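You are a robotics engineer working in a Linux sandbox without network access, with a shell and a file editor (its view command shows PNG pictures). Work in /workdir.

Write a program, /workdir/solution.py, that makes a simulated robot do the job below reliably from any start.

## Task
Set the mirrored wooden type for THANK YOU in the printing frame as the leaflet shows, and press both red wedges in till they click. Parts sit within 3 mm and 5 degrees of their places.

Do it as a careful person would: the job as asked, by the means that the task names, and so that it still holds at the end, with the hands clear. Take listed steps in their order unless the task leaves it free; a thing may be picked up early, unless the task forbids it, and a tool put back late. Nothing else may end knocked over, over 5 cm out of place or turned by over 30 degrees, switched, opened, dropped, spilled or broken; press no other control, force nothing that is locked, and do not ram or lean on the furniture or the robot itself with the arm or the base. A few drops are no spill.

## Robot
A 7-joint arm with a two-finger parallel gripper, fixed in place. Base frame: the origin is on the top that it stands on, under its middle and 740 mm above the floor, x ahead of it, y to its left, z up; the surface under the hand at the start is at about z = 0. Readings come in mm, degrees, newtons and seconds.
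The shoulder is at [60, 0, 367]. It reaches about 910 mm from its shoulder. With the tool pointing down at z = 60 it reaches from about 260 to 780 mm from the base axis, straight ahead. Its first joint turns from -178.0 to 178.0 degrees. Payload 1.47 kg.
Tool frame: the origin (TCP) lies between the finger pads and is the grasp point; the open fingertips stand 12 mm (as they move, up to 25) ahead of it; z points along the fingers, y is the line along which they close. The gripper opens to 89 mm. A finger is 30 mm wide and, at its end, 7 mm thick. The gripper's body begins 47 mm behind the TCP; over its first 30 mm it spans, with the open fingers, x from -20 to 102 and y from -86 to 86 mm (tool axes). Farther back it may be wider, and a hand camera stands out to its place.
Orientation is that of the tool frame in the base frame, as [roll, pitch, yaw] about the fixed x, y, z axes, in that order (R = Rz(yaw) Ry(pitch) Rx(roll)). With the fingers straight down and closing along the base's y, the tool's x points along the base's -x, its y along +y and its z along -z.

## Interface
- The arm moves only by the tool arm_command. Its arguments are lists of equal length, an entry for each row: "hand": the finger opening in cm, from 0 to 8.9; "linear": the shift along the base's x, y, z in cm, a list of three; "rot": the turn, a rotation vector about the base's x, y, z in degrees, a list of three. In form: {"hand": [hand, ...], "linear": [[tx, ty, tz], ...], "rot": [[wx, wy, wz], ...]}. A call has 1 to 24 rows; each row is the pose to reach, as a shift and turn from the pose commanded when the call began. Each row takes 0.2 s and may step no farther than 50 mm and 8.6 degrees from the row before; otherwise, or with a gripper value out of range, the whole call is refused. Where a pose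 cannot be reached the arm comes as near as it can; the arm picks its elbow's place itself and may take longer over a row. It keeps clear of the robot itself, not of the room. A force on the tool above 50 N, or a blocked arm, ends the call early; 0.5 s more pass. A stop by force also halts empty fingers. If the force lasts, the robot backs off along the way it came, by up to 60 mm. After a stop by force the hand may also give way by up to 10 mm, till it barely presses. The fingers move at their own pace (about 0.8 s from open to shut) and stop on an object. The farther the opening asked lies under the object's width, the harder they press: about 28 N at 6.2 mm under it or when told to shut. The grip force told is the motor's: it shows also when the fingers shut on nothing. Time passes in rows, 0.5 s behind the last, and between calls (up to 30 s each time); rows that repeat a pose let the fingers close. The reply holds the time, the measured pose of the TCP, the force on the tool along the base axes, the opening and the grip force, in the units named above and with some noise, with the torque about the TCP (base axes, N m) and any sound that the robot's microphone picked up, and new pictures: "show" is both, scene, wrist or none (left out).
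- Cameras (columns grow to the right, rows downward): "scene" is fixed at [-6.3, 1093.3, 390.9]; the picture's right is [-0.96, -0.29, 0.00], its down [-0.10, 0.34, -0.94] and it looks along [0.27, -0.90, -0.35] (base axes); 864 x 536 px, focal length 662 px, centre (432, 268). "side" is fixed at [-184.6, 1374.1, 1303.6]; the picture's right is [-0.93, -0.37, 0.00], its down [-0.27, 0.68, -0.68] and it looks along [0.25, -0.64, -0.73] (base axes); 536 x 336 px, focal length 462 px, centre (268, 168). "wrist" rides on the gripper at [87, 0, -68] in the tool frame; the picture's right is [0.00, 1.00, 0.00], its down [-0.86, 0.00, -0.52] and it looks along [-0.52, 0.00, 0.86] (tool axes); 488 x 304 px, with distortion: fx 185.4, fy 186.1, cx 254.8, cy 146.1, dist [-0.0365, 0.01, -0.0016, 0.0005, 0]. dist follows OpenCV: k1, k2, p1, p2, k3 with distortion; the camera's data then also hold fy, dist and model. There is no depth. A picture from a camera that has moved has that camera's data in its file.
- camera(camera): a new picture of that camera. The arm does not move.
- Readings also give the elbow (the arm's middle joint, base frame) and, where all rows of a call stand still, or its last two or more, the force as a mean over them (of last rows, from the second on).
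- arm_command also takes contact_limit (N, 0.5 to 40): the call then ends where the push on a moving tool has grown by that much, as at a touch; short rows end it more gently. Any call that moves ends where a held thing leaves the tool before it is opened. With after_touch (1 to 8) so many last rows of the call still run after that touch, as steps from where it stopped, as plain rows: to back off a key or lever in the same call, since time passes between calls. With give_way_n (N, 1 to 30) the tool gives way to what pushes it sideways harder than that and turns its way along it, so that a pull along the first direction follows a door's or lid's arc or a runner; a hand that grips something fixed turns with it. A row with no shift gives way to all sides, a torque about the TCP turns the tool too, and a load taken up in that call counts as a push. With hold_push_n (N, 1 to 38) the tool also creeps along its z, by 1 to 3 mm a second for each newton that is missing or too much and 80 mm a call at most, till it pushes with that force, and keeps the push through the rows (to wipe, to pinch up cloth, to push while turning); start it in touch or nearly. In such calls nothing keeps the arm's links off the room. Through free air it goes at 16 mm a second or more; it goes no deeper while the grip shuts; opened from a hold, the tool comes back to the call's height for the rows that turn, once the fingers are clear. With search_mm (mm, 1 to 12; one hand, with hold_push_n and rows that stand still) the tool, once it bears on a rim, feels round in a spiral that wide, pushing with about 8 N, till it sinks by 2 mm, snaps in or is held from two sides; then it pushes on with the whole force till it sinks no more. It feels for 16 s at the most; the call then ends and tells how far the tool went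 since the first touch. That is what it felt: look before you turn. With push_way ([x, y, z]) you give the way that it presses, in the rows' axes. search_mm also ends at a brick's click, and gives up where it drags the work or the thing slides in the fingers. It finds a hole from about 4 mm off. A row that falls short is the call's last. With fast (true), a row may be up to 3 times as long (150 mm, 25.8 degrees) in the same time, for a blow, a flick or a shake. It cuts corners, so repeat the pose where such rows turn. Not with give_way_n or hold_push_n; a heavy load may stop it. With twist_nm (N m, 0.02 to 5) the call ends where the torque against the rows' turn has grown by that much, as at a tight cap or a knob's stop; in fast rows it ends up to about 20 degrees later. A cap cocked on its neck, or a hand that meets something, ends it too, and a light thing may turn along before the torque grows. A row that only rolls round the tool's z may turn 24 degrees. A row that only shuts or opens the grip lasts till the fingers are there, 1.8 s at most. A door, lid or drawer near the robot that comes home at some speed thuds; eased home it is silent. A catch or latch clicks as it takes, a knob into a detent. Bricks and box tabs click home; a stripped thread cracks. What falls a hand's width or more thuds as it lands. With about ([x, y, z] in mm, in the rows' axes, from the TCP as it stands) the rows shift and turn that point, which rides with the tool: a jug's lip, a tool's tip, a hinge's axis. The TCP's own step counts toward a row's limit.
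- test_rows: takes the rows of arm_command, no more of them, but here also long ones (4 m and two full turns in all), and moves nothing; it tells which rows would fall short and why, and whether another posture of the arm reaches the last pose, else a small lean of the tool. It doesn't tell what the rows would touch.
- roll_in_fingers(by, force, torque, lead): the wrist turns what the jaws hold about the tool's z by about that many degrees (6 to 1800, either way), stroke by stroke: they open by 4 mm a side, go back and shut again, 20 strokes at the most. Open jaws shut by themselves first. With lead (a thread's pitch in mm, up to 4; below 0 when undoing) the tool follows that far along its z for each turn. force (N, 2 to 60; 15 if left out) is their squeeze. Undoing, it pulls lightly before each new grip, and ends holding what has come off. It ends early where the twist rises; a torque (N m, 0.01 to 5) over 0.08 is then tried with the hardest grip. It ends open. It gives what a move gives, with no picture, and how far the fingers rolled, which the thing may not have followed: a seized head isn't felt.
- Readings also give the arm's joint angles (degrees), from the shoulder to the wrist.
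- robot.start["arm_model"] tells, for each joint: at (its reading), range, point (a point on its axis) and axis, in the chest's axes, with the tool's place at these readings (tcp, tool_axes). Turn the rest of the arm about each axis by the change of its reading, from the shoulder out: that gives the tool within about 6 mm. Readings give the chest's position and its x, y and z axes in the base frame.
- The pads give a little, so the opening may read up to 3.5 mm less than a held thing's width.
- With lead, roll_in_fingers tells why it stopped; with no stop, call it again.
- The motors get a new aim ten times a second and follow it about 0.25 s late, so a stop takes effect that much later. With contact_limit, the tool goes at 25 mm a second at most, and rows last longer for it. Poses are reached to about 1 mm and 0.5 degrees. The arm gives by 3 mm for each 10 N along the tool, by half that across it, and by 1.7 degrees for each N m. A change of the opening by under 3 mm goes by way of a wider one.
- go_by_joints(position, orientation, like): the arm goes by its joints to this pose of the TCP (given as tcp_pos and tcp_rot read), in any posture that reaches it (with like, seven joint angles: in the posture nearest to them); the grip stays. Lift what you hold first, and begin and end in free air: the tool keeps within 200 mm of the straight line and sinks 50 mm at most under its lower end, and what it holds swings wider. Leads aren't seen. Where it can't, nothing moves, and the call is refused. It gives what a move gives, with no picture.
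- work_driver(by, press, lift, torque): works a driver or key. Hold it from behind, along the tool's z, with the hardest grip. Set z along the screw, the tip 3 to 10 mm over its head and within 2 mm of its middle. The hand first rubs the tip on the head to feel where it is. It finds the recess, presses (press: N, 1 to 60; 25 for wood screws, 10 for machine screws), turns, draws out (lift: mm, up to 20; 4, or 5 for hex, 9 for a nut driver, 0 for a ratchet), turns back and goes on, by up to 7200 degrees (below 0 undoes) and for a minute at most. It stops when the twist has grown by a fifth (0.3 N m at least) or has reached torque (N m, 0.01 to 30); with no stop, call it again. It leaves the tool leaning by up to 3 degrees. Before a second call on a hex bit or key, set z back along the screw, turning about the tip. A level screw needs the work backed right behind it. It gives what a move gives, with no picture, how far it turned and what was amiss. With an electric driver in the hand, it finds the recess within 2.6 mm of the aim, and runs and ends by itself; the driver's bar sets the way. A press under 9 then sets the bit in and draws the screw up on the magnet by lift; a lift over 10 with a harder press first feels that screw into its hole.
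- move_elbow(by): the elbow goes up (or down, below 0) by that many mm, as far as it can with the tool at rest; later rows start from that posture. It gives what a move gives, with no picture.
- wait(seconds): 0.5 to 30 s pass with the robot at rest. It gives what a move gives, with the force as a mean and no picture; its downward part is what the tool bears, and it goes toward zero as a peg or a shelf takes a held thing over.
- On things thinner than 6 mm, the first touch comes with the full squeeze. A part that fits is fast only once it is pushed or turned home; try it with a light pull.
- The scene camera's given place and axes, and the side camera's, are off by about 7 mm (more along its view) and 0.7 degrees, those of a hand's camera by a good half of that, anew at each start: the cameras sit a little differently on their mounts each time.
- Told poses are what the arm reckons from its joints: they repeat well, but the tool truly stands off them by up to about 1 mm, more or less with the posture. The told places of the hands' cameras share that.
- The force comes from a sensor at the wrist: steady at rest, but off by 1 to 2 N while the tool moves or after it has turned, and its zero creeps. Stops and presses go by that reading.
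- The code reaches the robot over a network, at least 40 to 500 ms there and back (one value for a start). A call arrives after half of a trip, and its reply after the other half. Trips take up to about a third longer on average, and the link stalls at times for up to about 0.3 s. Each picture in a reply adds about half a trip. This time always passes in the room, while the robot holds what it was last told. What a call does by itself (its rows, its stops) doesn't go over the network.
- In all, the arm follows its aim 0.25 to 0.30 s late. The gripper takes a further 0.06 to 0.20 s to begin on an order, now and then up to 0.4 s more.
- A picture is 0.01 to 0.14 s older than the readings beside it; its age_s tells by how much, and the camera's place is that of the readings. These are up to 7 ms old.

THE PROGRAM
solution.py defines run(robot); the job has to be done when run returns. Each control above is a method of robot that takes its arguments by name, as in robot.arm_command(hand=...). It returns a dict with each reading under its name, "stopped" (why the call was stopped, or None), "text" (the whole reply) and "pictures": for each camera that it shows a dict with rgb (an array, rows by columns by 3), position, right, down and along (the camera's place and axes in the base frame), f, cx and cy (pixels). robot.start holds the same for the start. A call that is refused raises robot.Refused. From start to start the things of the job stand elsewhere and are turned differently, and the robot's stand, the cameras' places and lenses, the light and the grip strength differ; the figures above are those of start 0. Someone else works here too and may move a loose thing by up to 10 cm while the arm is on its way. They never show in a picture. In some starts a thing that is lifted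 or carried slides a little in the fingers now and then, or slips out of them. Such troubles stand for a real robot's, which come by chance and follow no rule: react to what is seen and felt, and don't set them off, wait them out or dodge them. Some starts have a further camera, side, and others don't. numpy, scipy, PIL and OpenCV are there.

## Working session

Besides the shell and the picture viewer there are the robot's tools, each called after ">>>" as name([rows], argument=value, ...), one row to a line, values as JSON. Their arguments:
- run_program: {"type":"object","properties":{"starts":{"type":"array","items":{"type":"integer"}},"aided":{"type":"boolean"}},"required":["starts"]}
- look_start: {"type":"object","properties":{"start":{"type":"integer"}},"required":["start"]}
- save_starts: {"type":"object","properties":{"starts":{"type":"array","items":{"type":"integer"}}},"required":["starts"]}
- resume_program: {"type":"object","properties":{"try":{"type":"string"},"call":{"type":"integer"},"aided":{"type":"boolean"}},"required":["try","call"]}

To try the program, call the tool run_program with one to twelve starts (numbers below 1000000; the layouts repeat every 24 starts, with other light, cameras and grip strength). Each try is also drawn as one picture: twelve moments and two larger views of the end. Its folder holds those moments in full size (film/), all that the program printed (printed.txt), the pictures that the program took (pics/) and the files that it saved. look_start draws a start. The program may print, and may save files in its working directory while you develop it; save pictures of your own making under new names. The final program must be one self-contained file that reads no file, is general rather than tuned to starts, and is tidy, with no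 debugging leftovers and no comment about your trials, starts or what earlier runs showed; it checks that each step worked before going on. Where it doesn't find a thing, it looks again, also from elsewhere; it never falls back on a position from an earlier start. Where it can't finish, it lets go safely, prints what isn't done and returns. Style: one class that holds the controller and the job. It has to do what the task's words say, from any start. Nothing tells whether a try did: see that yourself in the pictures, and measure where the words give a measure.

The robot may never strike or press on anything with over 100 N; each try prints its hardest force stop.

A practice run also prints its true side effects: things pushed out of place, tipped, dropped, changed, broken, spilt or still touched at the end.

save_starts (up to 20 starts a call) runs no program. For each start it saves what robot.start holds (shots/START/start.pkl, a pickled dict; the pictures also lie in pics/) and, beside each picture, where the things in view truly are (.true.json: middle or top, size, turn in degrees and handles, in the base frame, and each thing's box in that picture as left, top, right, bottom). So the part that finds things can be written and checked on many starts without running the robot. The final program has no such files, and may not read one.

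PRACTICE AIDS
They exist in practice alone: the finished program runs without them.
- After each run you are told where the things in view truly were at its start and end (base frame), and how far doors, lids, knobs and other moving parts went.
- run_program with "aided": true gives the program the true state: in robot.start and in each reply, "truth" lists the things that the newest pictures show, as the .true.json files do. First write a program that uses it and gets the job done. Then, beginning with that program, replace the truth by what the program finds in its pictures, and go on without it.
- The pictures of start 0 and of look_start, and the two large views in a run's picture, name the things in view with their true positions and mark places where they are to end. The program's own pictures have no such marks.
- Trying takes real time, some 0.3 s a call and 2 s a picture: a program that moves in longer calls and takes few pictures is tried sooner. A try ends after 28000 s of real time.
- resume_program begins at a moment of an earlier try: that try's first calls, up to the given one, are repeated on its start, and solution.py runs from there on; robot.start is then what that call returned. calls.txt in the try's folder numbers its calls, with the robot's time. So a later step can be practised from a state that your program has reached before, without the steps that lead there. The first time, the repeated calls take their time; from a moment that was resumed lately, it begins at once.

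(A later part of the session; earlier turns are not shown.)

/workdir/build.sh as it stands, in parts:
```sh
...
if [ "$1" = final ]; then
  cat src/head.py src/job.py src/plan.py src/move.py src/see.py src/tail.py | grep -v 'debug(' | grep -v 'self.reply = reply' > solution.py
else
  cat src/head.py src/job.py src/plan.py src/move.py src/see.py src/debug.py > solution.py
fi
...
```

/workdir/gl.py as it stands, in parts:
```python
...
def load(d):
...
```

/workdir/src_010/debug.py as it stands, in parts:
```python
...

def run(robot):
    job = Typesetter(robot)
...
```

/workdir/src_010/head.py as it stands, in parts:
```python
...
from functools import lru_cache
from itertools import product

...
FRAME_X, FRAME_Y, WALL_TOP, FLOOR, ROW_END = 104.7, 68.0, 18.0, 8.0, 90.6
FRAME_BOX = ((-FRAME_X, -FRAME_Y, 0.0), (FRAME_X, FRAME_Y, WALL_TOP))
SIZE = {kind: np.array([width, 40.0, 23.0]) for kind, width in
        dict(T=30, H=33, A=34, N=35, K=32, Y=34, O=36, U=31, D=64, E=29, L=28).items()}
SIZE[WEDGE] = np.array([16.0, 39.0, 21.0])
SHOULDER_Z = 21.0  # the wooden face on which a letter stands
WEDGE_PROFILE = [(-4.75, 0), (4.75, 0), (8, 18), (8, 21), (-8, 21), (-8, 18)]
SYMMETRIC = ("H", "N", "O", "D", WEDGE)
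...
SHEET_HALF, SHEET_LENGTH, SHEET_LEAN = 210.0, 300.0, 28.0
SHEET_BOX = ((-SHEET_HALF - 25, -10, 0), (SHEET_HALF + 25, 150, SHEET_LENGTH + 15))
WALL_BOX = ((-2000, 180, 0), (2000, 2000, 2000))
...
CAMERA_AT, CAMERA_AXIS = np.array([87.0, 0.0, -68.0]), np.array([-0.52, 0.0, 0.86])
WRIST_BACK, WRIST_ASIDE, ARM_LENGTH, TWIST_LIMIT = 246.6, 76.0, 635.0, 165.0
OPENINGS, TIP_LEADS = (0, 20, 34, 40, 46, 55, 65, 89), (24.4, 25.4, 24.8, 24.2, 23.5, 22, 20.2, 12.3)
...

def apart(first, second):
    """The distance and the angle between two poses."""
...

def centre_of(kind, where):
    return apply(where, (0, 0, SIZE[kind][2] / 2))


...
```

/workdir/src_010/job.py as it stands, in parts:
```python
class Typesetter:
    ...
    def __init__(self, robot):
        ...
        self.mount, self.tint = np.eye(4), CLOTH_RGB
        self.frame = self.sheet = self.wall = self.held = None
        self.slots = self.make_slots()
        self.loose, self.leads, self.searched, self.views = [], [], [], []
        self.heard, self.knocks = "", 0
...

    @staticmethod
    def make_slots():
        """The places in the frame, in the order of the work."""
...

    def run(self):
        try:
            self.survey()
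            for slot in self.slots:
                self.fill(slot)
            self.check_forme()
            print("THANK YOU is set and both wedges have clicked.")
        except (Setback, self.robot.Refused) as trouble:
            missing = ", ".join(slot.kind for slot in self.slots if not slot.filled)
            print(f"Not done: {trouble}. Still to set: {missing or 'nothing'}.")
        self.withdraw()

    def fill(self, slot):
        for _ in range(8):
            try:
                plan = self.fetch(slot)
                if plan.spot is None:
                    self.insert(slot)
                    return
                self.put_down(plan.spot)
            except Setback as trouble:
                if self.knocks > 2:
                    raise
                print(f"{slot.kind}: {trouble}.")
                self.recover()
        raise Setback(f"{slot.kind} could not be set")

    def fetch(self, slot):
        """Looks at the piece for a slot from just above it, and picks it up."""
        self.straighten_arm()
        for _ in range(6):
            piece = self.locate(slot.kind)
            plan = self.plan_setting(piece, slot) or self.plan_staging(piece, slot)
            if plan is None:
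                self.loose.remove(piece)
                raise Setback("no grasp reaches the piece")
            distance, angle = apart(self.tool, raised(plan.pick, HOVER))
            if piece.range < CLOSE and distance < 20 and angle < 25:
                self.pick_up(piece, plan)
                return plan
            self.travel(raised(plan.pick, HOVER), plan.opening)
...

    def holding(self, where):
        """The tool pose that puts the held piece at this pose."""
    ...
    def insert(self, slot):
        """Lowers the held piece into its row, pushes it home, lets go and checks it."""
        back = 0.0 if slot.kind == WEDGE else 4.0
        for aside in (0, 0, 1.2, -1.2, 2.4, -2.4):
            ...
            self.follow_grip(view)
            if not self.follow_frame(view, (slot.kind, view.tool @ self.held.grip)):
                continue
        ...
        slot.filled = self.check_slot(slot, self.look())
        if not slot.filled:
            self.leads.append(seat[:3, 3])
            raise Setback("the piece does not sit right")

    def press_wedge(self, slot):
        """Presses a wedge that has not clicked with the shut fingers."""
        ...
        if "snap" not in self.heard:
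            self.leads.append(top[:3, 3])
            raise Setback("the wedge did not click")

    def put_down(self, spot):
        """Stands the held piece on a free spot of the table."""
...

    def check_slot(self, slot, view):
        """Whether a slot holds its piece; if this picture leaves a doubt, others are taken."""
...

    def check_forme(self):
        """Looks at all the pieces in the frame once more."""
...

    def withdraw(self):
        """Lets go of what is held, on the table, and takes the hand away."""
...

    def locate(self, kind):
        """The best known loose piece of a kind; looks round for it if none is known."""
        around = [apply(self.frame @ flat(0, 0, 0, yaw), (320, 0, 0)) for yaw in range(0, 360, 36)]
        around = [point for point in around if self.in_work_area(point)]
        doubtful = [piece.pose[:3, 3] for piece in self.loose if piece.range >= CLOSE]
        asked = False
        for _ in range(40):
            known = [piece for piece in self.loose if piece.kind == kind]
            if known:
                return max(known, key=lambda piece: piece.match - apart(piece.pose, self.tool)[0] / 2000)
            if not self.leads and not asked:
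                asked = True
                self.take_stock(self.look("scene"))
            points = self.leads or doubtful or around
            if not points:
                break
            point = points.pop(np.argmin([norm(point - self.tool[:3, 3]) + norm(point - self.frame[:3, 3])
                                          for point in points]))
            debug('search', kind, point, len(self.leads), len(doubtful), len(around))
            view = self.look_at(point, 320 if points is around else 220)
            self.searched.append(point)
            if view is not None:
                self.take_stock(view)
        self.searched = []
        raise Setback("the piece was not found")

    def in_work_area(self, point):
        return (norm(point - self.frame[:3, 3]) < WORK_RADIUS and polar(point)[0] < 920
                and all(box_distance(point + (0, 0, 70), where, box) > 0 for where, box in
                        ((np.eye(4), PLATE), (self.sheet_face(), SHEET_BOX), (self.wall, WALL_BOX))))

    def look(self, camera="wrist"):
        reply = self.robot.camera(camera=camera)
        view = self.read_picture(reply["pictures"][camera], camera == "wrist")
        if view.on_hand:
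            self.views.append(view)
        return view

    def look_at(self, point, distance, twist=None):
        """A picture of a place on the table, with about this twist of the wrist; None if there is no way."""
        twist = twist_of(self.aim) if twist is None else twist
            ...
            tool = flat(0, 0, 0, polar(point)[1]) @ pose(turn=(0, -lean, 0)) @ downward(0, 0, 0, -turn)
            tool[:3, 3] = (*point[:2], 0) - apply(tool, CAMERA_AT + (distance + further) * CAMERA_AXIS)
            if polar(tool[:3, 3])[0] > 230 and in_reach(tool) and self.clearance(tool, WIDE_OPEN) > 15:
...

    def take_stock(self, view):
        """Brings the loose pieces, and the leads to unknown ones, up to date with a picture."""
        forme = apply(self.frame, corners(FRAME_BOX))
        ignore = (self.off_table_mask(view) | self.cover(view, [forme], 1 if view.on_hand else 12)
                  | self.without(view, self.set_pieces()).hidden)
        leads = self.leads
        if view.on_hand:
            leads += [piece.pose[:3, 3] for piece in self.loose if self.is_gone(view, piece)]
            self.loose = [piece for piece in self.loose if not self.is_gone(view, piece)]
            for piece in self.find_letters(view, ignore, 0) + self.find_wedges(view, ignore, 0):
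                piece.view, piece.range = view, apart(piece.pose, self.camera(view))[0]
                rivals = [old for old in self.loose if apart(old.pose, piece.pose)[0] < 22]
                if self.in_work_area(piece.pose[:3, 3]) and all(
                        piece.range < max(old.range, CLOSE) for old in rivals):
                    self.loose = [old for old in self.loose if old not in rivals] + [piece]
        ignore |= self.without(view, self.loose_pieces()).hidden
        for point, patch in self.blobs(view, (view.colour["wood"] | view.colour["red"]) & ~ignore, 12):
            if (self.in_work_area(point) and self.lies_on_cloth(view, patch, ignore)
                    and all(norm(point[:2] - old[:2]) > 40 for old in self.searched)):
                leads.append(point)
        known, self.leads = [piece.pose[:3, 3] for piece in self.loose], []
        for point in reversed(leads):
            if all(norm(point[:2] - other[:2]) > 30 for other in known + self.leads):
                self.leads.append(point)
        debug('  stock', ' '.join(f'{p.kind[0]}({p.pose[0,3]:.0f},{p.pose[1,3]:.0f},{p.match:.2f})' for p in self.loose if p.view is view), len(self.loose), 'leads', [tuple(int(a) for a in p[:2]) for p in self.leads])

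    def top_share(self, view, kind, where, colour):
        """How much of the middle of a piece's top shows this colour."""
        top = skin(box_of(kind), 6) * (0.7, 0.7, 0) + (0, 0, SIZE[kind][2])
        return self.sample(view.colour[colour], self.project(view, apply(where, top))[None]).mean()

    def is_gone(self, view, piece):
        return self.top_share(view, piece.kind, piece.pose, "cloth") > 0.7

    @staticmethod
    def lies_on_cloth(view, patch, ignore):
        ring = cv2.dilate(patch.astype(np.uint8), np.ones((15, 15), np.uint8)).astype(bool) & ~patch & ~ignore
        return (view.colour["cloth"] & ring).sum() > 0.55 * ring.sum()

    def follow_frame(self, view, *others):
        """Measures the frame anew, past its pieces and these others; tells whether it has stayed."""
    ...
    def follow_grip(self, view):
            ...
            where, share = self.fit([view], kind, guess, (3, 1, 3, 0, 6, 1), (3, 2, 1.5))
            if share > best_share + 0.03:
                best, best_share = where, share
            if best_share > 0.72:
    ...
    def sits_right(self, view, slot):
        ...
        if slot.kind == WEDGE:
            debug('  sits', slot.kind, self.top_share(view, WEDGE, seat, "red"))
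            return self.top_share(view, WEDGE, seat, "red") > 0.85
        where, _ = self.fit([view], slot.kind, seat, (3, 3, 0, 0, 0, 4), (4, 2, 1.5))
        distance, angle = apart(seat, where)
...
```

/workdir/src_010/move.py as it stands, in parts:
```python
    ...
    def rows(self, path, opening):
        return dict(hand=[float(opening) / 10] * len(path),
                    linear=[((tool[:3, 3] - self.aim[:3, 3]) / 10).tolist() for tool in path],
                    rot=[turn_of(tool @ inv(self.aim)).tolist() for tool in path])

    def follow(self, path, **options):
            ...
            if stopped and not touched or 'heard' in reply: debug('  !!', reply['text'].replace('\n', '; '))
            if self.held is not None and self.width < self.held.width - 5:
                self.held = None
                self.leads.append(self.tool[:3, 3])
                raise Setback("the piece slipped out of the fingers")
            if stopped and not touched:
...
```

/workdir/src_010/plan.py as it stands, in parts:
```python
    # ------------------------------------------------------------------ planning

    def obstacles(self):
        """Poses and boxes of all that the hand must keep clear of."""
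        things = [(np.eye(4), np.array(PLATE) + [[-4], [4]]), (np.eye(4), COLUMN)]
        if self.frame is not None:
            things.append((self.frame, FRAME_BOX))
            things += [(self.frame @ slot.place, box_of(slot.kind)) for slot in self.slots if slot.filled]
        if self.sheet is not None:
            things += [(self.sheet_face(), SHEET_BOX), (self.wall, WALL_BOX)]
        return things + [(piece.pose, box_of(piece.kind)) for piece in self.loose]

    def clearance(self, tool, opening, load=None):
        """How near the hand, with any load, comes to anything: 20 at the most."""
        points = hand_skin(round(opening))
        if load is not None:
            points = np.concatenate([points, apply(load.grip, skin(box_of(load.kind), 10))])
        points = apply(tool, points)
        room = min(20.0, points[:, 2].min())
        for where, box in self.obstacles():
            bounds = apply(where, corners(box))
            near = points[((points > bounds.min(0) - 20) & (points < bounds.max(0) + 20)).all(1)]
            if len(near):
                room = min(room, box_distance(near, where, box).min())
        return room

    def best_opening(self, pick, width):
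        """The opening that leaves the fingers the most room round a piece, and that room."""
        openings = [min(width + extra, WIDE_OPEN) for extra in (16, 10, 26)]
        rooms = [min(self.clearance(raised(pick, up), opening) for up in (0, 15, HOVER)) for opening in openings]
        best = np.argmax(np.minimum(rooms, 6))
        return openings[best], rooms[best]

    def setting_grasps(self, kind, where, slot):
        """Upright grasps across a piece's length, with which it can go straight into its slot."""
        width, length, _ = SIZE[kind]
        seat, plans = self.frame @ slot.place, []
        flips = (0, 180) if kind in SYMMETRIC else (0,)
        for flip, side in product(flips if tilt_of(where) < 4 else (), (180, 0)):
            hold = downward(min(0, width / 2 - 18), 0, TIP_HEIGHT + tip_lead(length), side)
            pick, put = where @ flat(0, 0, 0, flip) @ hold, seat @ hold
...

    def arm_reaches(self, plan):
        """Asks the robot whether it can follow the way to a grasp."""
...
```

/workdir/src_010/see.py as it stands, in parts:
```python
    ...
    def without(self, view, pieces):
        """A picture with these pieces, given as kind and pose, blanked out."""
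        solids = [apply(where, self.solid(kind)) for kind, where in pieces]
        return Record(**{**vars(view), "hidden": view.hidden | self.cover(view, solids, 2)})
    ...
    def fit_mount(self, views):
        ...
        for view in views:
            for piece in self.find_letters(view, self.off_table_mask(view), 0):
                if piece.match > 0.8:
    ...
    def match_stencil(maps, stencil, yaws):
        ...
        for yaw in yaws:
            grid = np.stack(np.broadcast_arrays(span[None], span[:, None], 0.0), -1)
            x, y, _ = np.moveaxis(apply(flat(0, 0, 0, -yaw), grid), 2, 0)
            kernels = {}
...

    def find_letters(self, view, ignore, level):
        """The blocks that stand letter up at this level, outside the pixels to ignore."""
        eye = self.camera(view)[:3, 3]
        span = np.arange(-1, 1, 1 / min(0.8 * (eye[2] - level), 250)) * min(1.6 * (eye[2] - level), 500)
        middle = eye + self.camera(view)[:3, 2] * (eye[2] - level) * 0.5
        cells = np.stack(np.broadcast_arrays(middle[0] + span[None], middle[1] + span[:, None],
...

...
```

```bash
cd /workdir && cat > e1.py <<'E'
from sub import *
sub('src/head.py',[
("FRAME_BOX = ((-FRAME_X, -FRAME_Y, 0.0), (FRAME_X, FRAME_Y, WALL_TOP))\n",
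"""FRAME_BOX = ((-FRAME_X, -FRAME_Y, 0.0), (FRAME_X, FRAME_Y, WALL_TOP))
RED_BAR = (FRAME_BOX[0], (-ROW_END, FRAME_Y, WALL_TOP))
FRAME_PARTS = [RED_BAR, ((ROW_END, -FRAME_Y, 0.0), FRAME_BOX[1]), (FRAME_BOX[0], (FRAME_X, FRAME_Y, FLOOR)),
               *(((-FRAME_X, near, 0.0), (FRAME_X, far, WALL_TOP))
                 for near, far in ((-FRAME_Y, -54), (-13, 13), (54, FRAME_Y)))]
"""),
("((-SHEET_HALF - 25, -10, 0), (SHEET_HALF + 25, 150, SHEET_LENGTH + 15))","((-SHEET_HALF - 20, -10, 0), (SHEET_HALF + 20, 150, SHEET_LENGTH + 15))"),
("76.0, 635.0, 165.0","76.0, 642.0, 165.0"),
("from itertools import product","from itertools import islice, product"),
("def apart(first, second):",'''def backed(tool, distance):
    """A tool pose moved upward, square to the line along which the fingers close."""
    way = (0, 0, 1) - tool[:3, 1] * tool[2, 1]
    return pose(distance * way / norm(way)) @ tool


def apart(first, second):'''),
("""def centre_of(kind, where):
    return apply(where, (0, 0, SIZE[kind][2] / 2))
""",'''def solid_of(kind):
    if kind == WEDGE:
        return np.array([(x, y, z) for x, z in WEDGE_PROFILE for y in (-19.5, 19.5)], float)
    return corners(box_of(kind))


@lru_cache(maxsize=None)
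def surface_of(kind):
    """The middles of small cells on a piece's faces, from the piece's centre, and their normals."""
    cells = []
    for axis, sign in product(range(3), (1, -1)):
        ticks = [[sign / 2] if other == axis else (np.arange(count) + 0.5) / count - 0.5
                 for other, count in enumerate(np.round(SIZE[kind] / 3.5))]
        cells += [(SIZE[kind] * cell, sign * np.eye(3)[axis]) for cell in product(*ticks)]
    points, normals = np.moveaxis(np.array(cells), 1, 0)
    middle = SIZE[kind][2] / 2
    if kind == WEDGE:
        half, height = np.transpose(WEDGE_PROFILE[1:4])
        points[:, 0] *= np.interp(points[:, 2] + middle, height, half / half[-1])
    else:
        points[:, 2] = np.minimum(points[:, 2], SHOULDER_Z + normals[:, 2] - middle)
    return points, normals


def centre_of(piece):
    return apply(piece.pose, (0, 0, SIZE[piece.kind][2] / 2))
'''),
])
between('src/see.py',"    @staticmethod\n    def solid(kind):","    def find_wedges","")
sub('src/see.py',[("self.solid(kind)","solid_of(kind)"),
("""            apart = norm(places - places[best], axis=1)
            local = np.where(apart[:, None] < 9, score, -1)""","""            gaps = norm(places - places[best], axis=1)
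            local = np.where(gaps[:, None] < 9, score, -1)"""),
("score[apart < (28","score[gaps < (28"),
("self.find_letters(view, self.off_table_mask(view), 0)","self.find_letters(view, self.off_table_mask(view))"),
("def find_letters(self, view, ignore, level):","def find_letters(self, view, ignore):"),
("letter up at this level, outside","letter up on the table, outside"),
("min(0.8 * (eye[2] - level), 250)) * min(1.6 * (eye[2] - level), 500)","min(0.8 * eye[2], 250)) * min(1.6 * eye[2], 500)"),
("* (eye[2] - level) * 0.5","* eye[2] * 0.5"),
("span[:, None],\n                                             level + SHOULDER_Z + 1","span[:, None],\n                                             SHOULDER_Z + 1"),
("[:2], level, yaw)","[:2], 0, yaw)"),
("def find_wedges(self, view, ignore, level):","def find_wedges(self, view, ignore):"),
("~ignore, level + 11)","~ignore, 11)"),
])
s=open('src/see.py').read().rstrip('\n')+'\n'
open('src/see.py','w').write(s+'''
    # ------------------------------------------------------------------ finding a piece that lies anyhow

    def relief(self, point):
        """A plan round a point, in 1 mm cells, of how high the known things stand."""
        span = np.arange(-120.0, 121.0)
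        cells = np.stack(np.broadcast_arrays(point[0] + span[None], point[1] + span[:, None], 0.0), -1)
        heights = np.zeros(cells.shape[:2], np.float32)
        for where, box in self.things_on_table():
            low, high = np.sort(apply(where, box)[:, 2])
            inside = box_distance(cells + (0, 0, (low + high) / 2), where, box) < -1
            heights[inside] = np.maximum(heights[inside], high)
        return heights

    def evidence(self, view, kind, point, heights):
        """What a picture says for or against a piece's body and letter, and above which height it sees."""
        colour = view.colour["red" if kind == WEDGE else "wood"]
        known = self.known_mask(view, kind == WEDGE)
        dark = view.colour["forme"] & ~view.colour["wood"]
        dull = known | self.cover(view, [apply(self.frame, corners(FRAME_BOX))])
        body, ink = [cv2.GaussianBlur(np.float32(np.where(shown, np.where(alike, 0.2, 1), -1) * ~view.hidden),
                                      (0, 0), 0.8) for shown, alike in ((colour, known), (dark, dull))]
        sight = self.camera(view)[:3, 3] - (*point[:2], 20)
        sight /= norm(sight)
        cells = np.stack(np.meshgrid(*[np.arange(len(heights))] * 2), -1)
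        horizon = np.max([self.sample(heights, cells + sight[:2] * step) - sight[2] * step
                          for step in range(0, 45, 3)], axis=0)
        return Record(view=view, body=body, ink=ink, sight=sight, horizon=horizon)

    def find_pose(self, kind, views, point):
        """The pose near a point that best explains pictures from several sides, and how well (at most 1)."""
        heights = self.relief(point)
        clues = [self.evidence(view, kind, point, heights) for view in views]
        points, normals = surface_of(kind)
        inked = np.zeros(len(points), bool)
        if kind != WEDGE:
            inked = (normals[:, 2] > 0) & (self.wood_share(kind, *points.T[:2, None])[0] < 0.5)

        def rate(centres, turns):
            places = centres[:, None] + points @ turns.transpose(0, 2, 1)
            cells = places[..., :2] - point[:2] + len(heights) // 2
            total, area = -len(clues) * (places[..., 2] < self.sample(heights, cells) - 2).sum(1), 1.0
            for clue in clues:
                pixels = self.project(clue.view, places)
                says = np.where(inked, self.sample(clue.ink, pixels), self.sample(clue.body, pixels))
                weight = np.maximum(clue.sight @ turns @ normals.T, 0) * (
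                    places[..., 2] > self.sample(clue.horizon, cells) - 2)
                total, area = total + (weight * says).sum(1), area + weight.sum(1)
            return total, total / area

        span = np.arange(-45, 46, 3.0)
        grid = np.stack(np.meshgrid(point[0] + span, point[1] + span, np.arange(9, 55, 3.0)), -1)
        votes = sum(self.sample(cv2.GaussianBlur(np.maximum(clue.body, 0), (0, 0), 7),
                                self.project(clue.view, grid)) for clue in clues)
        chance = np.random.default_rng(0)
        turns = Rotation.from_quat(chance.normal(size=(2500, 4))).as_matrix()
        centres = grid.reshape(-1, 3)[votes.argmax()] + chance.normal(0, 3, (len(turns), 3))
        flips = Rotation.create_group("D4").as_matrix()
        # The best guesses each try small changes, and now and then the turns that leave a box much the same.
        for stage, kept in enumerate((100, 80, 60, 40, 40, 30, 20, 20, 10, 10, 5, 5, 5, 5)):
            best = np.argsort(-rate(centres, turns)[0])[:kept]
            steps = 0.82 ** stage * chance.normal(size=(kept, 16, 6)) * (np.arange(16) > 0)[:, None]
            tweaks = Rotation.from_rotvec(0.2 * steps[..., 3:].reshape(-1, 3)).as_matrix().reshape(kept, 16, 3, 3)
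            if stage % 3 == 2:
                tweaks[:, -len(flips):], steps[:, -len(flips):] = flips, 0
            centres, turns = centres[best, None] + 3 * steps[..., :3], turns[best, None] @ tweaks
            chosen = rate(centres.reshape(-1, 3), turns.reshape(-1, 3, 3))[0].reshape(kept, -1).argmax(1)
            centres, turns = centres[range(kept), chosen], turns[range(kept), chosen]
        scores, qualities = rate(centres, turns)
        where = pose(centres[scores.argmax()])
        where[:3, :3] = turns[scores.argmax()]
        return where @ pose((0, 0, -SIZE[kind][2] / 2)), qualities[scores.argmax()]
''')
sub('src/move.py',[
("""        return dict(hand=[float(opening) / 10] * len(path),
                    linear=[((tool[:3, 3] - self.aim[:3, 3]) / 10).tolist() for tool in path],
                    rot=[turn_of(tool @ inv(self.aim)).tolist() for tool in path])
""","""        turns = [np.zeros(3)]
        for tool in path:
            short = turn_of(tool @ inv(self.aim))
            long = short * (1 - 360 / max(norm(short), 1e-6))
            turns.append(long if norm(long - turns[-1]) < norm(short - turns[-1]) else short)
        return dict(hand=[float(opening) / 10] * len(path), rot=np.array(turns[1:]).tolist(),
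                    linear=[((tool[:3, 3] - self.aim[:3, 3]) / 10).tolist() for tool in path])
"""),
("""            if self.held is not None and self.width < self.held.width - 5:
                self.held = None
                self.leads.append(self.tool[:3, 3])
""","""            if self.held is not None and (self.width < self.held.width - 5 or "left the tool" in stopped):
                self.held = None
                self.leads.append((before[:3, 3] + 2 * self.tool[:3, 3]) / 3)
"""),
])
E
python3 e1.py
python3 - <<'E'
old=open('/workdir/src/plan.py').read()
swing=old[old.index("    @staticmethod\n    def swing"):old.index("    def arm_reaches")]
open('/workdir/src/plan.py','w').write('''    # ------------------------------------------------------------------ planning

    def things_on_table(self, but=None):
        """Poses and boxes of the frame's parts and of the pieces, but for one."""
        pieces = self.set_pieces() + [(piece.kind, piece.pose) for piece in self.loose if piece is not but]
        return [(self.frame, box) for box in FRAME_PARTS] + [(where, box_of(kind)) for kind, where in pieces]

    def obstacles(self, but=None):
        """Poses and boxes of all that the hand must keep clear of."""
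        things = [(np.eye(4), np.array(PLATE) + [[-4], [4]]), (np.eye(4), COLUMN)]
        if self.frame is not None:
            things += [(self.sheet_face(), SHEET_BOX), (self.wall, WALL_BOX)] + self.things_on_table(but)
        return things

    def clearance(self, tool, opening, load=None, but=None):
        """How near the hand, with any load, comes to anything: 20 at the most."""
        points = hand_skin(round(opening))
        if load is not None:
            points = np.concatenate([points, apply(load.grip, skin(box_of(load.kind), 10))])
        points = apply(tool, points)
        room, low, high = min(20.0, points[:, 2].min()), points.min(0) - 20, points.max(0) + 20
        for where, box in self.obstacles(but):
            bounds = apply(where, corners(box))
            if (bounds.max(0) > low).all() and (bounds.min(0) < high).all():
                near = points[points[:, 2] < bounds[:, 2].max() + 20]
                room = box_distance(near, where, box).min(initial=room)
        return room

    def best_opening(self, pick, width):
        """The opening that leaves the fingers the most room round a piece, and that room."""
        openings = [min(width + extra, WIDE_OPEN) for extra in (16, 10, 26)]
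        rooms = [min(self.clearance(backed(pick, up), opening) for up in (0, 15, HOVER)) for opening in openings]
        best = np.argmax(np.minimum(rooms, 6))
        return openings[best], rooms[best]

    def setting_grasps(self, piece, slot):
        """Upright grasps across a piece's length, with which it can go straight into its slot."""
        width, length, _ = SIZE[piece.kind]
        seat, plans = self.frame @ slot.place, []
        flips = (0, 180) if piece.kind in SYMMETRIC else (0,)
        for flip, side in product(flips if tilt_of(piece.pose) < 5 else (), (180, 0)):
            hold = downward(min(0, width / 2 - 18), 0, TIP_HEIGHT + tip_lead(length), side)
            pick, put = piece.pose @ flat(0, 0, 0, flip) @ hold, seat @ hold
            if in_reach(pick) and in_reach(put) and self.clearance(raised(put, 20), length + 10, but=piece) > 5:
                opening, room = self.best_opening(pick, length)
                turning = abs(twist_of(pick) - twist_of(self.aim)) + abs(twist_of(put) - twist_of(pick))
                strain = max(abs(twist_of(pick)), abs(twist_of(put)), 130) - 130
                if room > 1.2 and self.clearance(pick, length, but=piece) > 0.8:
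                    plans.append(Record(piece=piece, pick=pick, grip=inv(hold), opening=opening, width=length,
                                        put=None, cost=turning / 100 + strain / 10 + (side == 0) - min(room, 6)))
        return sorted(plans, key=lambda plan: plan.cost)

    def plan_setting(self, piece, slot):
        plans = self.setting_grasps(piece, slot)
        return next((plan for plan in plans if self.arm_reaches(plan.pick, plan.opening)), None)

    def plan_staging(self, piece, slot):
        """A grasp and a free spot from which the piece is easier to take: upright if that can be done."""
        spots, (x, y, z) = self.free_spots(centre_of(piece)), np.eye(3)
        for ups in [(z,)] + [(x, -x, y, -y), (-z,)] * int(tilt_of(piece.pose) > 20):
            plans = islice(self.any_grasps(piece, ups), 60)
            for plan in islice((plan for plan in plans if self.arm_reaches(plan.pick, plan.opening)), 5):
                plan.put = self.plan_put(plan, spots, slot)
                if plan.put is not None:
                    return plan
        return None

    def any_grasps(self, piece, ups):
        """Grasps of a piece as it lies that let it be stood with one of these of its axes up."""
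        def effort(option):
            axis, _, lean, skew, tip = option
            return abs(lean) + 1.5 * abs(skew) + 2.5 * abs(tip) + 30 * (piece.kind == WEDGE and axis == 0)

        centre, slack = centre_of(piece), (0, 15, -15)
        options = product(range(3), (1, -1), range(-35, 61, 5), slack, slack)
        for axis, sign, lean, skew, tip in sorted(options, key=effort):
            across = sign * piece.pose[:3, axis]
            if abs(across[2]) > 0.75:
                continue
            side = np.cross(across, (0, 0, -1)) / np.hypot(*across[:2])
            square = pose(centre)
            square[:3, :3] = np.stack([side, across, np.cross(side, across)], 1)
            square = square @ pose(turn=(0, lean, 0)) @ pose((0, 0, -tip_lead(SIZE[piece.kind][axis])))
            amiss = flat(*centre, skew) @ pose(turn=tip * side) @ pose(-centre)
            for up in ups:
                if self.leans_to_stand(piece.kind, inv(square) @ piece.pose, up) and in_reach(amiss @ square):
                    plan = self.fit_fingers(piece, square, amiss, axis, up)
                    if plan is not None:
                        yield plan

    @staticmethod
    def leans_to_stand(kind, grip, up):
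        """The tool's lean at which a held piece stands with this axis up, and its lean for letting go.

        A piece may be let go on an edge from which it is sure to settle. None if the hand can't lean so far.
        """
        x, y, z = grip[:3, :3] @ up
        lean, settling = np.degrees(np.arctan2(x, -z)), 22 if up[2] and kind != WEDGE else 8
        eased = lean - np.clip(lean - np.clip(lean, -20, 45), -settling, settling)
        return (lean, eased) if abs(y) < 0.3 and -31 < eased < 53 else None

    def fit_fingers(self, piece, square, amiss, axis, up):
        """Shifts a grasp until the fingers have room, both now and when the piece is stood down."""
        width, height = SIZE[piece.kind][axis], SIZE[piece.kind][2]
        if self.clearance(backed(amiss @ square, 14), width + 10, but=piece) < -4:
            return None
        points, normals = surface_of(piece.kind)
        face = points[normals[:, axis] > 0] + (0, 0, height / 2)
        for lift, aside in sorted(product((0, 3, 6, 10, 14), (0, 5, -5, 11, -11)), key=norm):
            tool = backed(square, lift) @ pose((aside, 0, 0))
            pick, grip = amiss @ tool, inv(tool) @ piece.pose
            x, _, z = apply(grip, face).T
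            put = self.standing(piece.kind, grip, np.zeros(3), 0, self.leans_to_stand(piece.kind, grip, up)[1])
            if (((np.abs(x) < 15) & (z < tip_lead(width))).mean() > 0.25
                    and apply(put, hand_skin(round(width)))[:, 2].min() > 3.5
                    and self.clearance(pick, width, but=piece) > 1.5 and in_reach(pick)):
                opening, room = self.best_opening(pick, width)
                if room > 2:
                    return Record(piece=piece, pick=pick, grip=grip, opening=opening, width=width, up=up)
        return None

    @staticmethod
    def standing(kind, grip, point, twist, lean):
        """The tool pose, with this twist and lean, at which a held piece touches the table at a point."""
        tool = downward(0, 0, 0, polar(point)[1] - twist) @ pose(turn=(0, lean, 0))
        solid = apply(tool @ grip, solid_of(kind))
        return pose(point - np.r_[solid.mean(0)[:2], solid[:, 2].min()]) @ tool

    def plan_put(self, plan, spots, slot=None):
        """A tool pose that stands a grasped piece on a spot; with a slot, one that helps on the way there."""
        kind, before, refusals = plan.piece.kind, twist_of(plan.pick), 0
        lean, eased = self.leans_to_stand(kind, plan.grip, plan.up) or (0, 0)
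        twists = sorted(range(-150, 151, 15), key=lambda twist: abs(twist - before) + abs(twist * eased) / 25)
        for point, twist in product(spots, twists):
            put = self.standing(kind, plan.grip, point, twist, eased)
            stood = Record(kind=kind, pose=self.standing(kind, plan.grip, point, twist, lean) @ plan.grip)
            if (in_reach(put) and self.clearance(put, min(plan.width + 16, WIDE_OPEN), but=plan.piece) > 3
                    and (slot is None or self.is_handy(stood, slot))):
                if self.arm_reaches(put, plan.width):
                    return put
                refusals += 1
                if refusals > 8:
                    break
        return None

    def is_handy(self, piece, slot):
        """Whether a piece that stands like this can be set, or else be rolled toward or away from the base."""
        if tilt_of(piece.pose) < 45:
            return bool(self.setting_grasps(piece, slot))
        x, y, _ = centre_of(piece)
        radius, bearing = polar((x, y))
        outward = (flat(0, 0, 0, -bearing) @ piece.pose)[0, 2 if tilt_of(piece.pose) < 135 else 0]
        return abs(outward) > 0.94 and 400 < radius < 570 and all(
            self.clearance(downward(x, y, 45, bearing) @ pose(turn=(0, lean, 0)), 60) > 5 for lean in (-25, 50))

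    def free_spots(self, near):
        """Points on the bare table, first those that are near and not across the frame."""
        def way(point):
            over_frame = box_distance(np.linspace(near, point, 12) * (1, 1, 0), self.frame, FRAME_BOX) < 1
            return norm(point - near) + 0.3 * norm(point - self.frame[:3, 3]) + 30 * over_frame.sum()

        bearing = polar(self.frame[:3, 3])[1]
        points = [from_polar(radius, bearing + np.degrees(aside / radius), 0)
                  for radius in range(330, 671, 42) for aside in range(-420, 421, 42)]
        return list(islice(filter(self.is_bare, sorted(points, key=way)), 25))

    def is_bare(self, point):
        """Whether there is room for a piece and the fingers here, as the pictures last showed it."""
        if not self.in_work_area(point) or any(
                box_distance(point + (0, 0, 10), where, box) < 55 for where, box in self.obstacles()):
            return False
        x, y = np.meshgrid(*[np.linspace(-38, 38, 8)] * 2)
        patch, bare = point + np.stack([x, y, 0 * x], -1), np.zeros(x.shape, bool)
        for view in self.views:
            pixels = self.project(view, patch)
            shown = self.sample(view.hidden, pixels, 1.0) < 0.5
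            bare[shown] = self.sample(view.colour["cloth"], pixels)[shown] > 0.5
        return bare.mean() > 0.95

'''+swing+'''    def arm_reaches(self, tool, opening):
        """Asks the robot whether it can follow the way to a tool pose."""
        path = self.route(backed(tool, HOVER), opening)
        if path is None:
            return False
        path = path[::-1][::len(path) // 20 + 1][::-1] + [tool]
        text = self.robot.test_rows(**self.rows(path, opening))["text"]
        if "every row" not in text: debug('  test', tool[:3, 3], twist_of(tool), text[:200])
        return "fall short" not in text

''')
E
cat > e2.py <<'E'
from sub import *
sub('src/job.py',[("""        self.frame = self.sheet = self.wall = self.held = None
""","""        self.frame = self.sheet = self.wall = self.held = None
        self.astray = None  # the kind of the piece in work, from its pick until it is set or found again
""")])
between('src/job.py',"    def run(self):","    def holding(self",'''    def run(self):
        letters, wedges = self.slots[:-2], self.slots[-2:]
        try:
            self.survey()
            for again in (False, True, True):
                for slot in letters:
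                    if not slot.filled:
                        self.astray = slot.kind if again else None
                        self.fill(slot)
                if self.check_forme(letters):
                    break
            else:
                raise Setback("the rows are not as the leaflet shows")
            for slot in wedges:
                self.fill(slot)
            if not self.check_forme(self.slots):
                raise Setback("a piece has left its place")
            print("THANK YOU is set and both wedges have clicked.")
        except (Setback, self.robot.Refused) as trouble:
            missing = ", ".join(slot.kind for slot in self.slots if not slot.filled)
            print(f"Not done: {trouble}. Still to set: {missing or 'nothing'}.")
        self.withdraw()

    def fill(self, slot):
        """Brings a piece into its slot, by way of the table where it has to be taken up anew."""
        troubles = []
        for _ in range(16):
            try:
                if self.astray:
                    self.recover()
                plan = self.fetch(slot)
                if plan.put is None:
                    return self.insert(slot)
                self.put_down(plan.put)
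            except Setback as trouble:
                print(f"{slot.kind}: {trouble}.")
                troubles.append(str(trouble))
                if self.knocks > 2 or troubles.count(str(trouble)) > 4:
                    break
        raise Setback(f"{slot.kind} could not be set")

    def fetch(self, slot):
        """Looks at the piece for a slot from just above it, and picks it up."""
        for _ in range(6):
            self.straighten_arm()
            piece = self.locate(slot.kind)
            plan = self.plan_setting(piece, slot) or self.plan_staging(piece, slot)
            if plan is None:
                self.forget(piece)
                raise Setback("no grasp reaches the piece")
            distance, angle = apart(self.tool, backed(plan.pick, HOVER))
            if piece.range < CLOSE and distance < 20 and angle < 25:
                self.pick_up(plan)
                return plan
            self.travel(backed(plan.pick, HOVER), plan.opening)
            self.take_stock(self.look())
            if piece in self.loose and piece.range >= CLOSE:
                self.forget(piece)
        raise Setback("the piece is not where it was seen")

    def pick_up(self, plan):
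        piece = plan.piece
        debug('pick', piece.kind, centre_of(piece), yaw_of(piece.pose), 'tilt', tilt_of(piece.pose), piece.match, 'open', plan.opening, 'twist', twist_of(plan.pick), 'z', plan.pick[:3, 2] * 100, 'stage', plan.put is not None and plan.up)
        self.loose.remove(piece)
        self.astray = piece.kind
        self.move(backed(plan.pick, 30), plan.opening)
        if self.feel(plan.pick, limit=6, step=3):
            raise Setback("a finger met something on the way down")
        self.set_fingers(plan.width - 10)
        if not -4.5 < self.width - plan.width < (2.5 if plan.put is None else 8):
            raise Setback("the fingers did not close on the piece")
        grip = plan.grip.copy()
        grip[[0, 2], 3] = (inv(self.tool) @ plan.pick @ plan.grip)[[0, 2], 3]
        self.held = Record(kind=piece.kind, grip=grip, width=min(self.width, plan.width))
        self.move(raised(self.aim, max(LIFT - apply(piece.pose, solid_of(piece.kind))[:, 2].min(), 20)))

''')
sub('src/job.py',[("""        for _ in range(6):
            self.straighten_arm()
""","""        self.straighten_arm()
        for _ in range(6):
""")])
between('src/job.py',"        back = 0.0 if slot.kind","            if not self.follow_frame(view, (slot.kind, view.tool",'''        for further, aside in ((0, 0), (0, 0), (0, 1.2), (0, -1.2), (5, 0), (0, 2.4), (0, -2.4), (9, 0)):
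            back = 0.3 * further if slot.kind == WEDGE else 4 + further
            above = self.holding(self.frame @ slot.place @ pose((-back, 0, LIFT - FLOOR)))
            # A wedge is looked at from where the red bar is not behind it.
            self.travel(above @ pose((-22 * (slot.kind == WEDGE), 0, 0)))
            view = self.look()
            self.follow_grip(view)
''')
sub('src/job.py',[
("""        if not slot.filled:
            self.leads.append(seat[:3, 3])
            raise Setback("the piece does not sit right")
""","""        if not slot.filled:
            self.leads.append(seat[:3, 3])
            raise Setback("the piece does not sit right")
        self.astray = None
"""),
("""            self.leads.append(top[:3, 3])
""",""),
])
between('src/job.py',"    def put_down(self","    def check_slot",'''    def put_down(self, put):
        """Stands the held piece on the table, from this tool pose."""
        debug('put down', (put @ self.held.grip)[:3, 3], 'twist', twist_of(put), 'z', put[:3, 2] * 100, 'tilt', tilt_of(put @ self.held.grip))
        self.travel(raised(put, LIFT))
        self.move(raised(put, 25))
        self.feel(raised(put, -5), limit=4, step=2)
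        debug('  down', self.tool[2, 3] - put[2, 3], self.force)
        self.release(16)
        self.move(raised(self.aim, HOVER))

    def put_aside(self):
        """Stands the held piece on the nearest free spot, on whichever face is lowest."""
        piece = Record(kind=self.held.kind, pose=self.tool @ self.held.grip)
        up = max(np.r_[np.eye(3), -np.eye(3)], key=lambda axis: piece.pose[2, :3] @ axis)
        put = self.plan_put(Record(piece=piece, pick=self.aim, up=up, grip=self.held.grip, width=self.held.width),
                            self.free_spots(centre_of(piece)))
        if put is None:
            raise Setback("there is no free spot for the piece")
        self.put_down(put)

    def release(self, extra=10):
        width, self.held = self.held.width, None
        self.set_fingers(min(width + extra, WIDE_OPEN))

    def recover(self):
        """Gets the hand empty and up into free air, and looks for the piece in work from there."""
        if self.held is None and self.opening < self.width - 2:
            self.set_fingers(min(self.width + 10, WIDE_OPEN))
        if self.aim[2, 3] < 80:
            self.move(backed(self.aim, 80 - self.aim[2, 3]))
        if self.held is not None:
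            self.put_aside()
        self.searched = []
        self.leads.append(apply(self.tool, (0, 0, 20)))
        self.take_stock(self.look())

''')
between('src/job.py',"    def check_forme","    def withdraw",'''    def check_forme(self, slots):
        """Looks at the pieces in these slots once more; tells whether all sit right."""
        view = self.look_at(self.frame[:3, 3], 200)
        for slot in slots:
            slot.filled = self.check_slot(slot, view)
        return all(slot.filled for slot in slots)

''')
between('src/job.py',"    def locate(self","    def in_work_area",'''    def locate(self, kind):
        """The best known loose piece of a kind; looks round for it if none is known."""
        around = [apply(self.frame @ flat(0, 0, 0, yaw), (320, 0, 0)) for yaw in range(0, 360, 36)]
        around = [self.frame[:3, 3]] + [point for point in around if self.in_work_area(point)]
        doubtful = [centre_of(piece) for piece in self.loose if piece.range >= CLOSE]
        asked = False
        for _ in range(40):
            known = [piece for piece in self.loose if piece.kind == kind]
            if known and self.astray != WEDGE:
                return max(known, key=lambda piece: piece.examined + piece.match
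                           - apart(piece.pose, self.tool)[0] / 2000)
            if not self.leads and not asked:
                asked = True
                self.take_stock(self.look("scene"))
            points = self.leads or doubtful or around
            if not points:
                break
            point = points.pop(np.argmin([2 * norm(point - self.tool[:3, 3]) + norm(point - self.frame[:3, 3])
                                          for point in points]))
            debug('search', kind, point, len(self.leads), len(doubtful), len(around))
            view = self.look_at(point, 320 if points is around else 220)
            self.searched.append(point)
            if view is not None:
                self.take_stock(view)
                for stray in self.strays(view, kind == WEDGE):
                    if self.astray and not self.has_found(kind) and norm(stray[:2] - point[:2]) < 60:
                        self.examine(kind, stray)
        self.astray = kind
        raise Setback("the piece was not found")

    def has_found(self, kind):
        return kind != WEDGE and any(piece.kind == kind and piece.range < CLOSE for piece in self.loose)

    def examine(self, kind, point):
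        """Looks at an unknown thing from four sides, to see if it is this piece and how it lies."""
        views = []
        for twist in np.array([135, 45, -45, -135]) * (np.sign(twist_of(self.aim)) or 1):
            view = self.look_at(point, 240, twist, np.array([-0.7, 0.0, 0.7]))
            if view is not None:
                views.append(view)
                self.take_stock(view)
                if self.has_found(kind):
                    return
        if len(views) > 1:
            where, quality = self.find_pose(kind, views, point)
            debug('examined', kind, point, 'views', len(self.views), len(views), '->', apply(where, (0, 0, SIZE[kind][2] / 2)), 'up', where[2, :3] * 100, 'yaw', yaw_of(where), 'q', quality, keep(self, kind, views, point))
            if quality > 0.4:
                if tilt_of(where) < 7 and abs(where[2, 3]) < 3:
                    where = flat(*where[:2, 3], 0, yaw_of(where))
                self.loose.append(Record(kind=kind, pose=where, match=quality, range=0.0, examined=True))
                self.astray = None

    def forget(self, piece):
        self.loose.remove(piece)
        self.leads.append(centre_of(piece))
        if piece.examined:
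            self.astray = piece.kind

''')
sub('src/job.py',[
("def look_at(self, point, distance, twist=None):","def look_at(self, point, distance, twist=None, sight=CAMERA_AXIS):"),
("(distance + further) * CAMERA_AXIS)","(distance + further) * sight)"),
])
between('src/job.py',"    def take_stock","    def follow_frame",'''    def take_stock(self, view):
        """Brings the loose pieces, and the leads to unknown ones, up to date with a picture."""
        if view.on_hand:
            for piece in [piece for piece in self.loose if self.is_gone(view, piece)]:
                self.forget(piece)
            ignore = (self.off_table_mask(view) | self.without(view, self.set_pieces()).hidden
                      | self.cover(view, [apply(self.frame, corners(FRAME_BOX))], 1))
            # One picture doesn't tell whether a wedge that has been handled still stands upright.
            wedges = self.find_wedges(view, ignore) if self.astray != WEDGE else []
            for piece in self.find_letters(view, ignore) + wedges:
                piece.range, piece.examined = apart(piece.pose, self.camera(view))[0], False
                rivals = [old for old in self.loose if norm(centre_of(old) - centre_of(piece)) < 22]
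                if self.in_work_area(centre_of(piece)) and all(
                        piece.range < max(old.range, CLOSE) and not old.examined for old in rivals):
                    self.loose = [old for old in self.loose if old not in rivals] + [piece]
                    piece.view = view  # debug(
        leads = self.leads + [point for point in self.strays(view, False) + self.strays(view, True)
                              if all(norm(point[:2] - old[:2]) > 40 for old in self.searched)]
        known, self.leads = [centre_of(piece) for piece in self.loose], []
        for point in reversed(leads):
            if all(norm(point[:2] - other[:2]) > 25 for other in known + self.leads):
                self.leads.append(point)
        debug('  stock', ' '.join(f'{p.kind[0]}({p.pose[0,3]:.0f},{p.pose[1,3]:.0f},{p.match:.2f})' for p in self.loose if getattr(p, 'view', 0) is view), len(self.loose), 'leads', [tuple(int(a) for a in p[:2]) for p in self.leads])

    def known_mask(self, view, red):
        """The pixels of the known things that are red, or else of those that are wooden."""
        solids = [apply(where, solid_of(kind)) for kind, where in self.set_pieces() + self.loose_pieces()
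                  if (kind == WEDGE) == red]
        return self.cover(view, solids + [apply(self.frame, corners(RED_BAR))] * red, 2)

    def strays(self, view, red):
        """Places where a picture shows something red, or else wooden, that is not known."""
        frame = self.cover(view, [apply(self.frame, corners(FRAME_BOX))], 1 if view.on_hand else 12)
        ignore = self.off_table_mask(view) | self.known_mask(view, red) | frame * (not view.on_hand)
        beside = ~(ignore | frame | self.known_mask(view, not red))
        found = []
        for point, patch in self.blobs(view, view.colour["red" if red else "wood"] & ~ignore, 12):
            ring = cv2.dilate(patch.astype(np.uint8), np.ones((15, 15), np.uint8)).astype(bool) & ~patch & beside
            if self.in_work_area(point) and (
                    (patch & frame).any() or (view.colour["cloth"] & ring).sum() > 0.5 * ring.sum()):
                found.append(point)
        return found

    def share_of(self, view, colour, points):
        return self.sample(view.colour[colour], self.project(view, points)[None]).mean()

    def is_gone(self, view, piece):
        core = 0.6 * surface_of(piece.kind)[0] @ piece.pose[:3, :3].T + centre_of(piece)
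        return self.share_of(view, "cloth", core) > 0.65

''')
sub('src/job.py',[
("""            debug('  sits', slot.kind, self.top_share(view, WEDGE, seat, "red"))
            return self.top_share(view, WEDGE, seat, "red") > 0.85
""","""            top = apply(seat, skin(box_of(WEDGE), 6) * (0.7, 0.7, 0) + (0, 0, SIZE[WEDGE][2]))
            debug('  sits', slot.kind, self.share_of(view, "red", top))
            return self.share_of(view, "red", top) > 0.85
"""),
("""            if share > best_share + 0.03:
""","""            if share > best_share + 0.03 and apart(where, guess)[0] < 5:
"""),
])
sub('src/debug.py',[("def run(robot):",'''_K = []


def keep(job, kind, views, point):
    _K.append(0)
    slim = [dict(vars(v), signal={k: s.astype(np.float16) for k, s in v.signal.items()}) for v in views]
    pickle.dump(dict(kind=kind, views=slim, point=point, mount=job.mount, frame=job.frame, sheet=job.sheet, wall=job.wall,
                     filled=[s.filled for s in job.slots], loose=[(p.kind, p.pose) for p in job.loose]), open(f'exam{len(_K)}.pkl', 'wb'))
    return len(_K)


def run(robot):''')])
E
python3 e2.py && ./build.sh && python3 -m pyflakes solution.py 2>/dev/null | head
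```

```text
1523 solution.py
```

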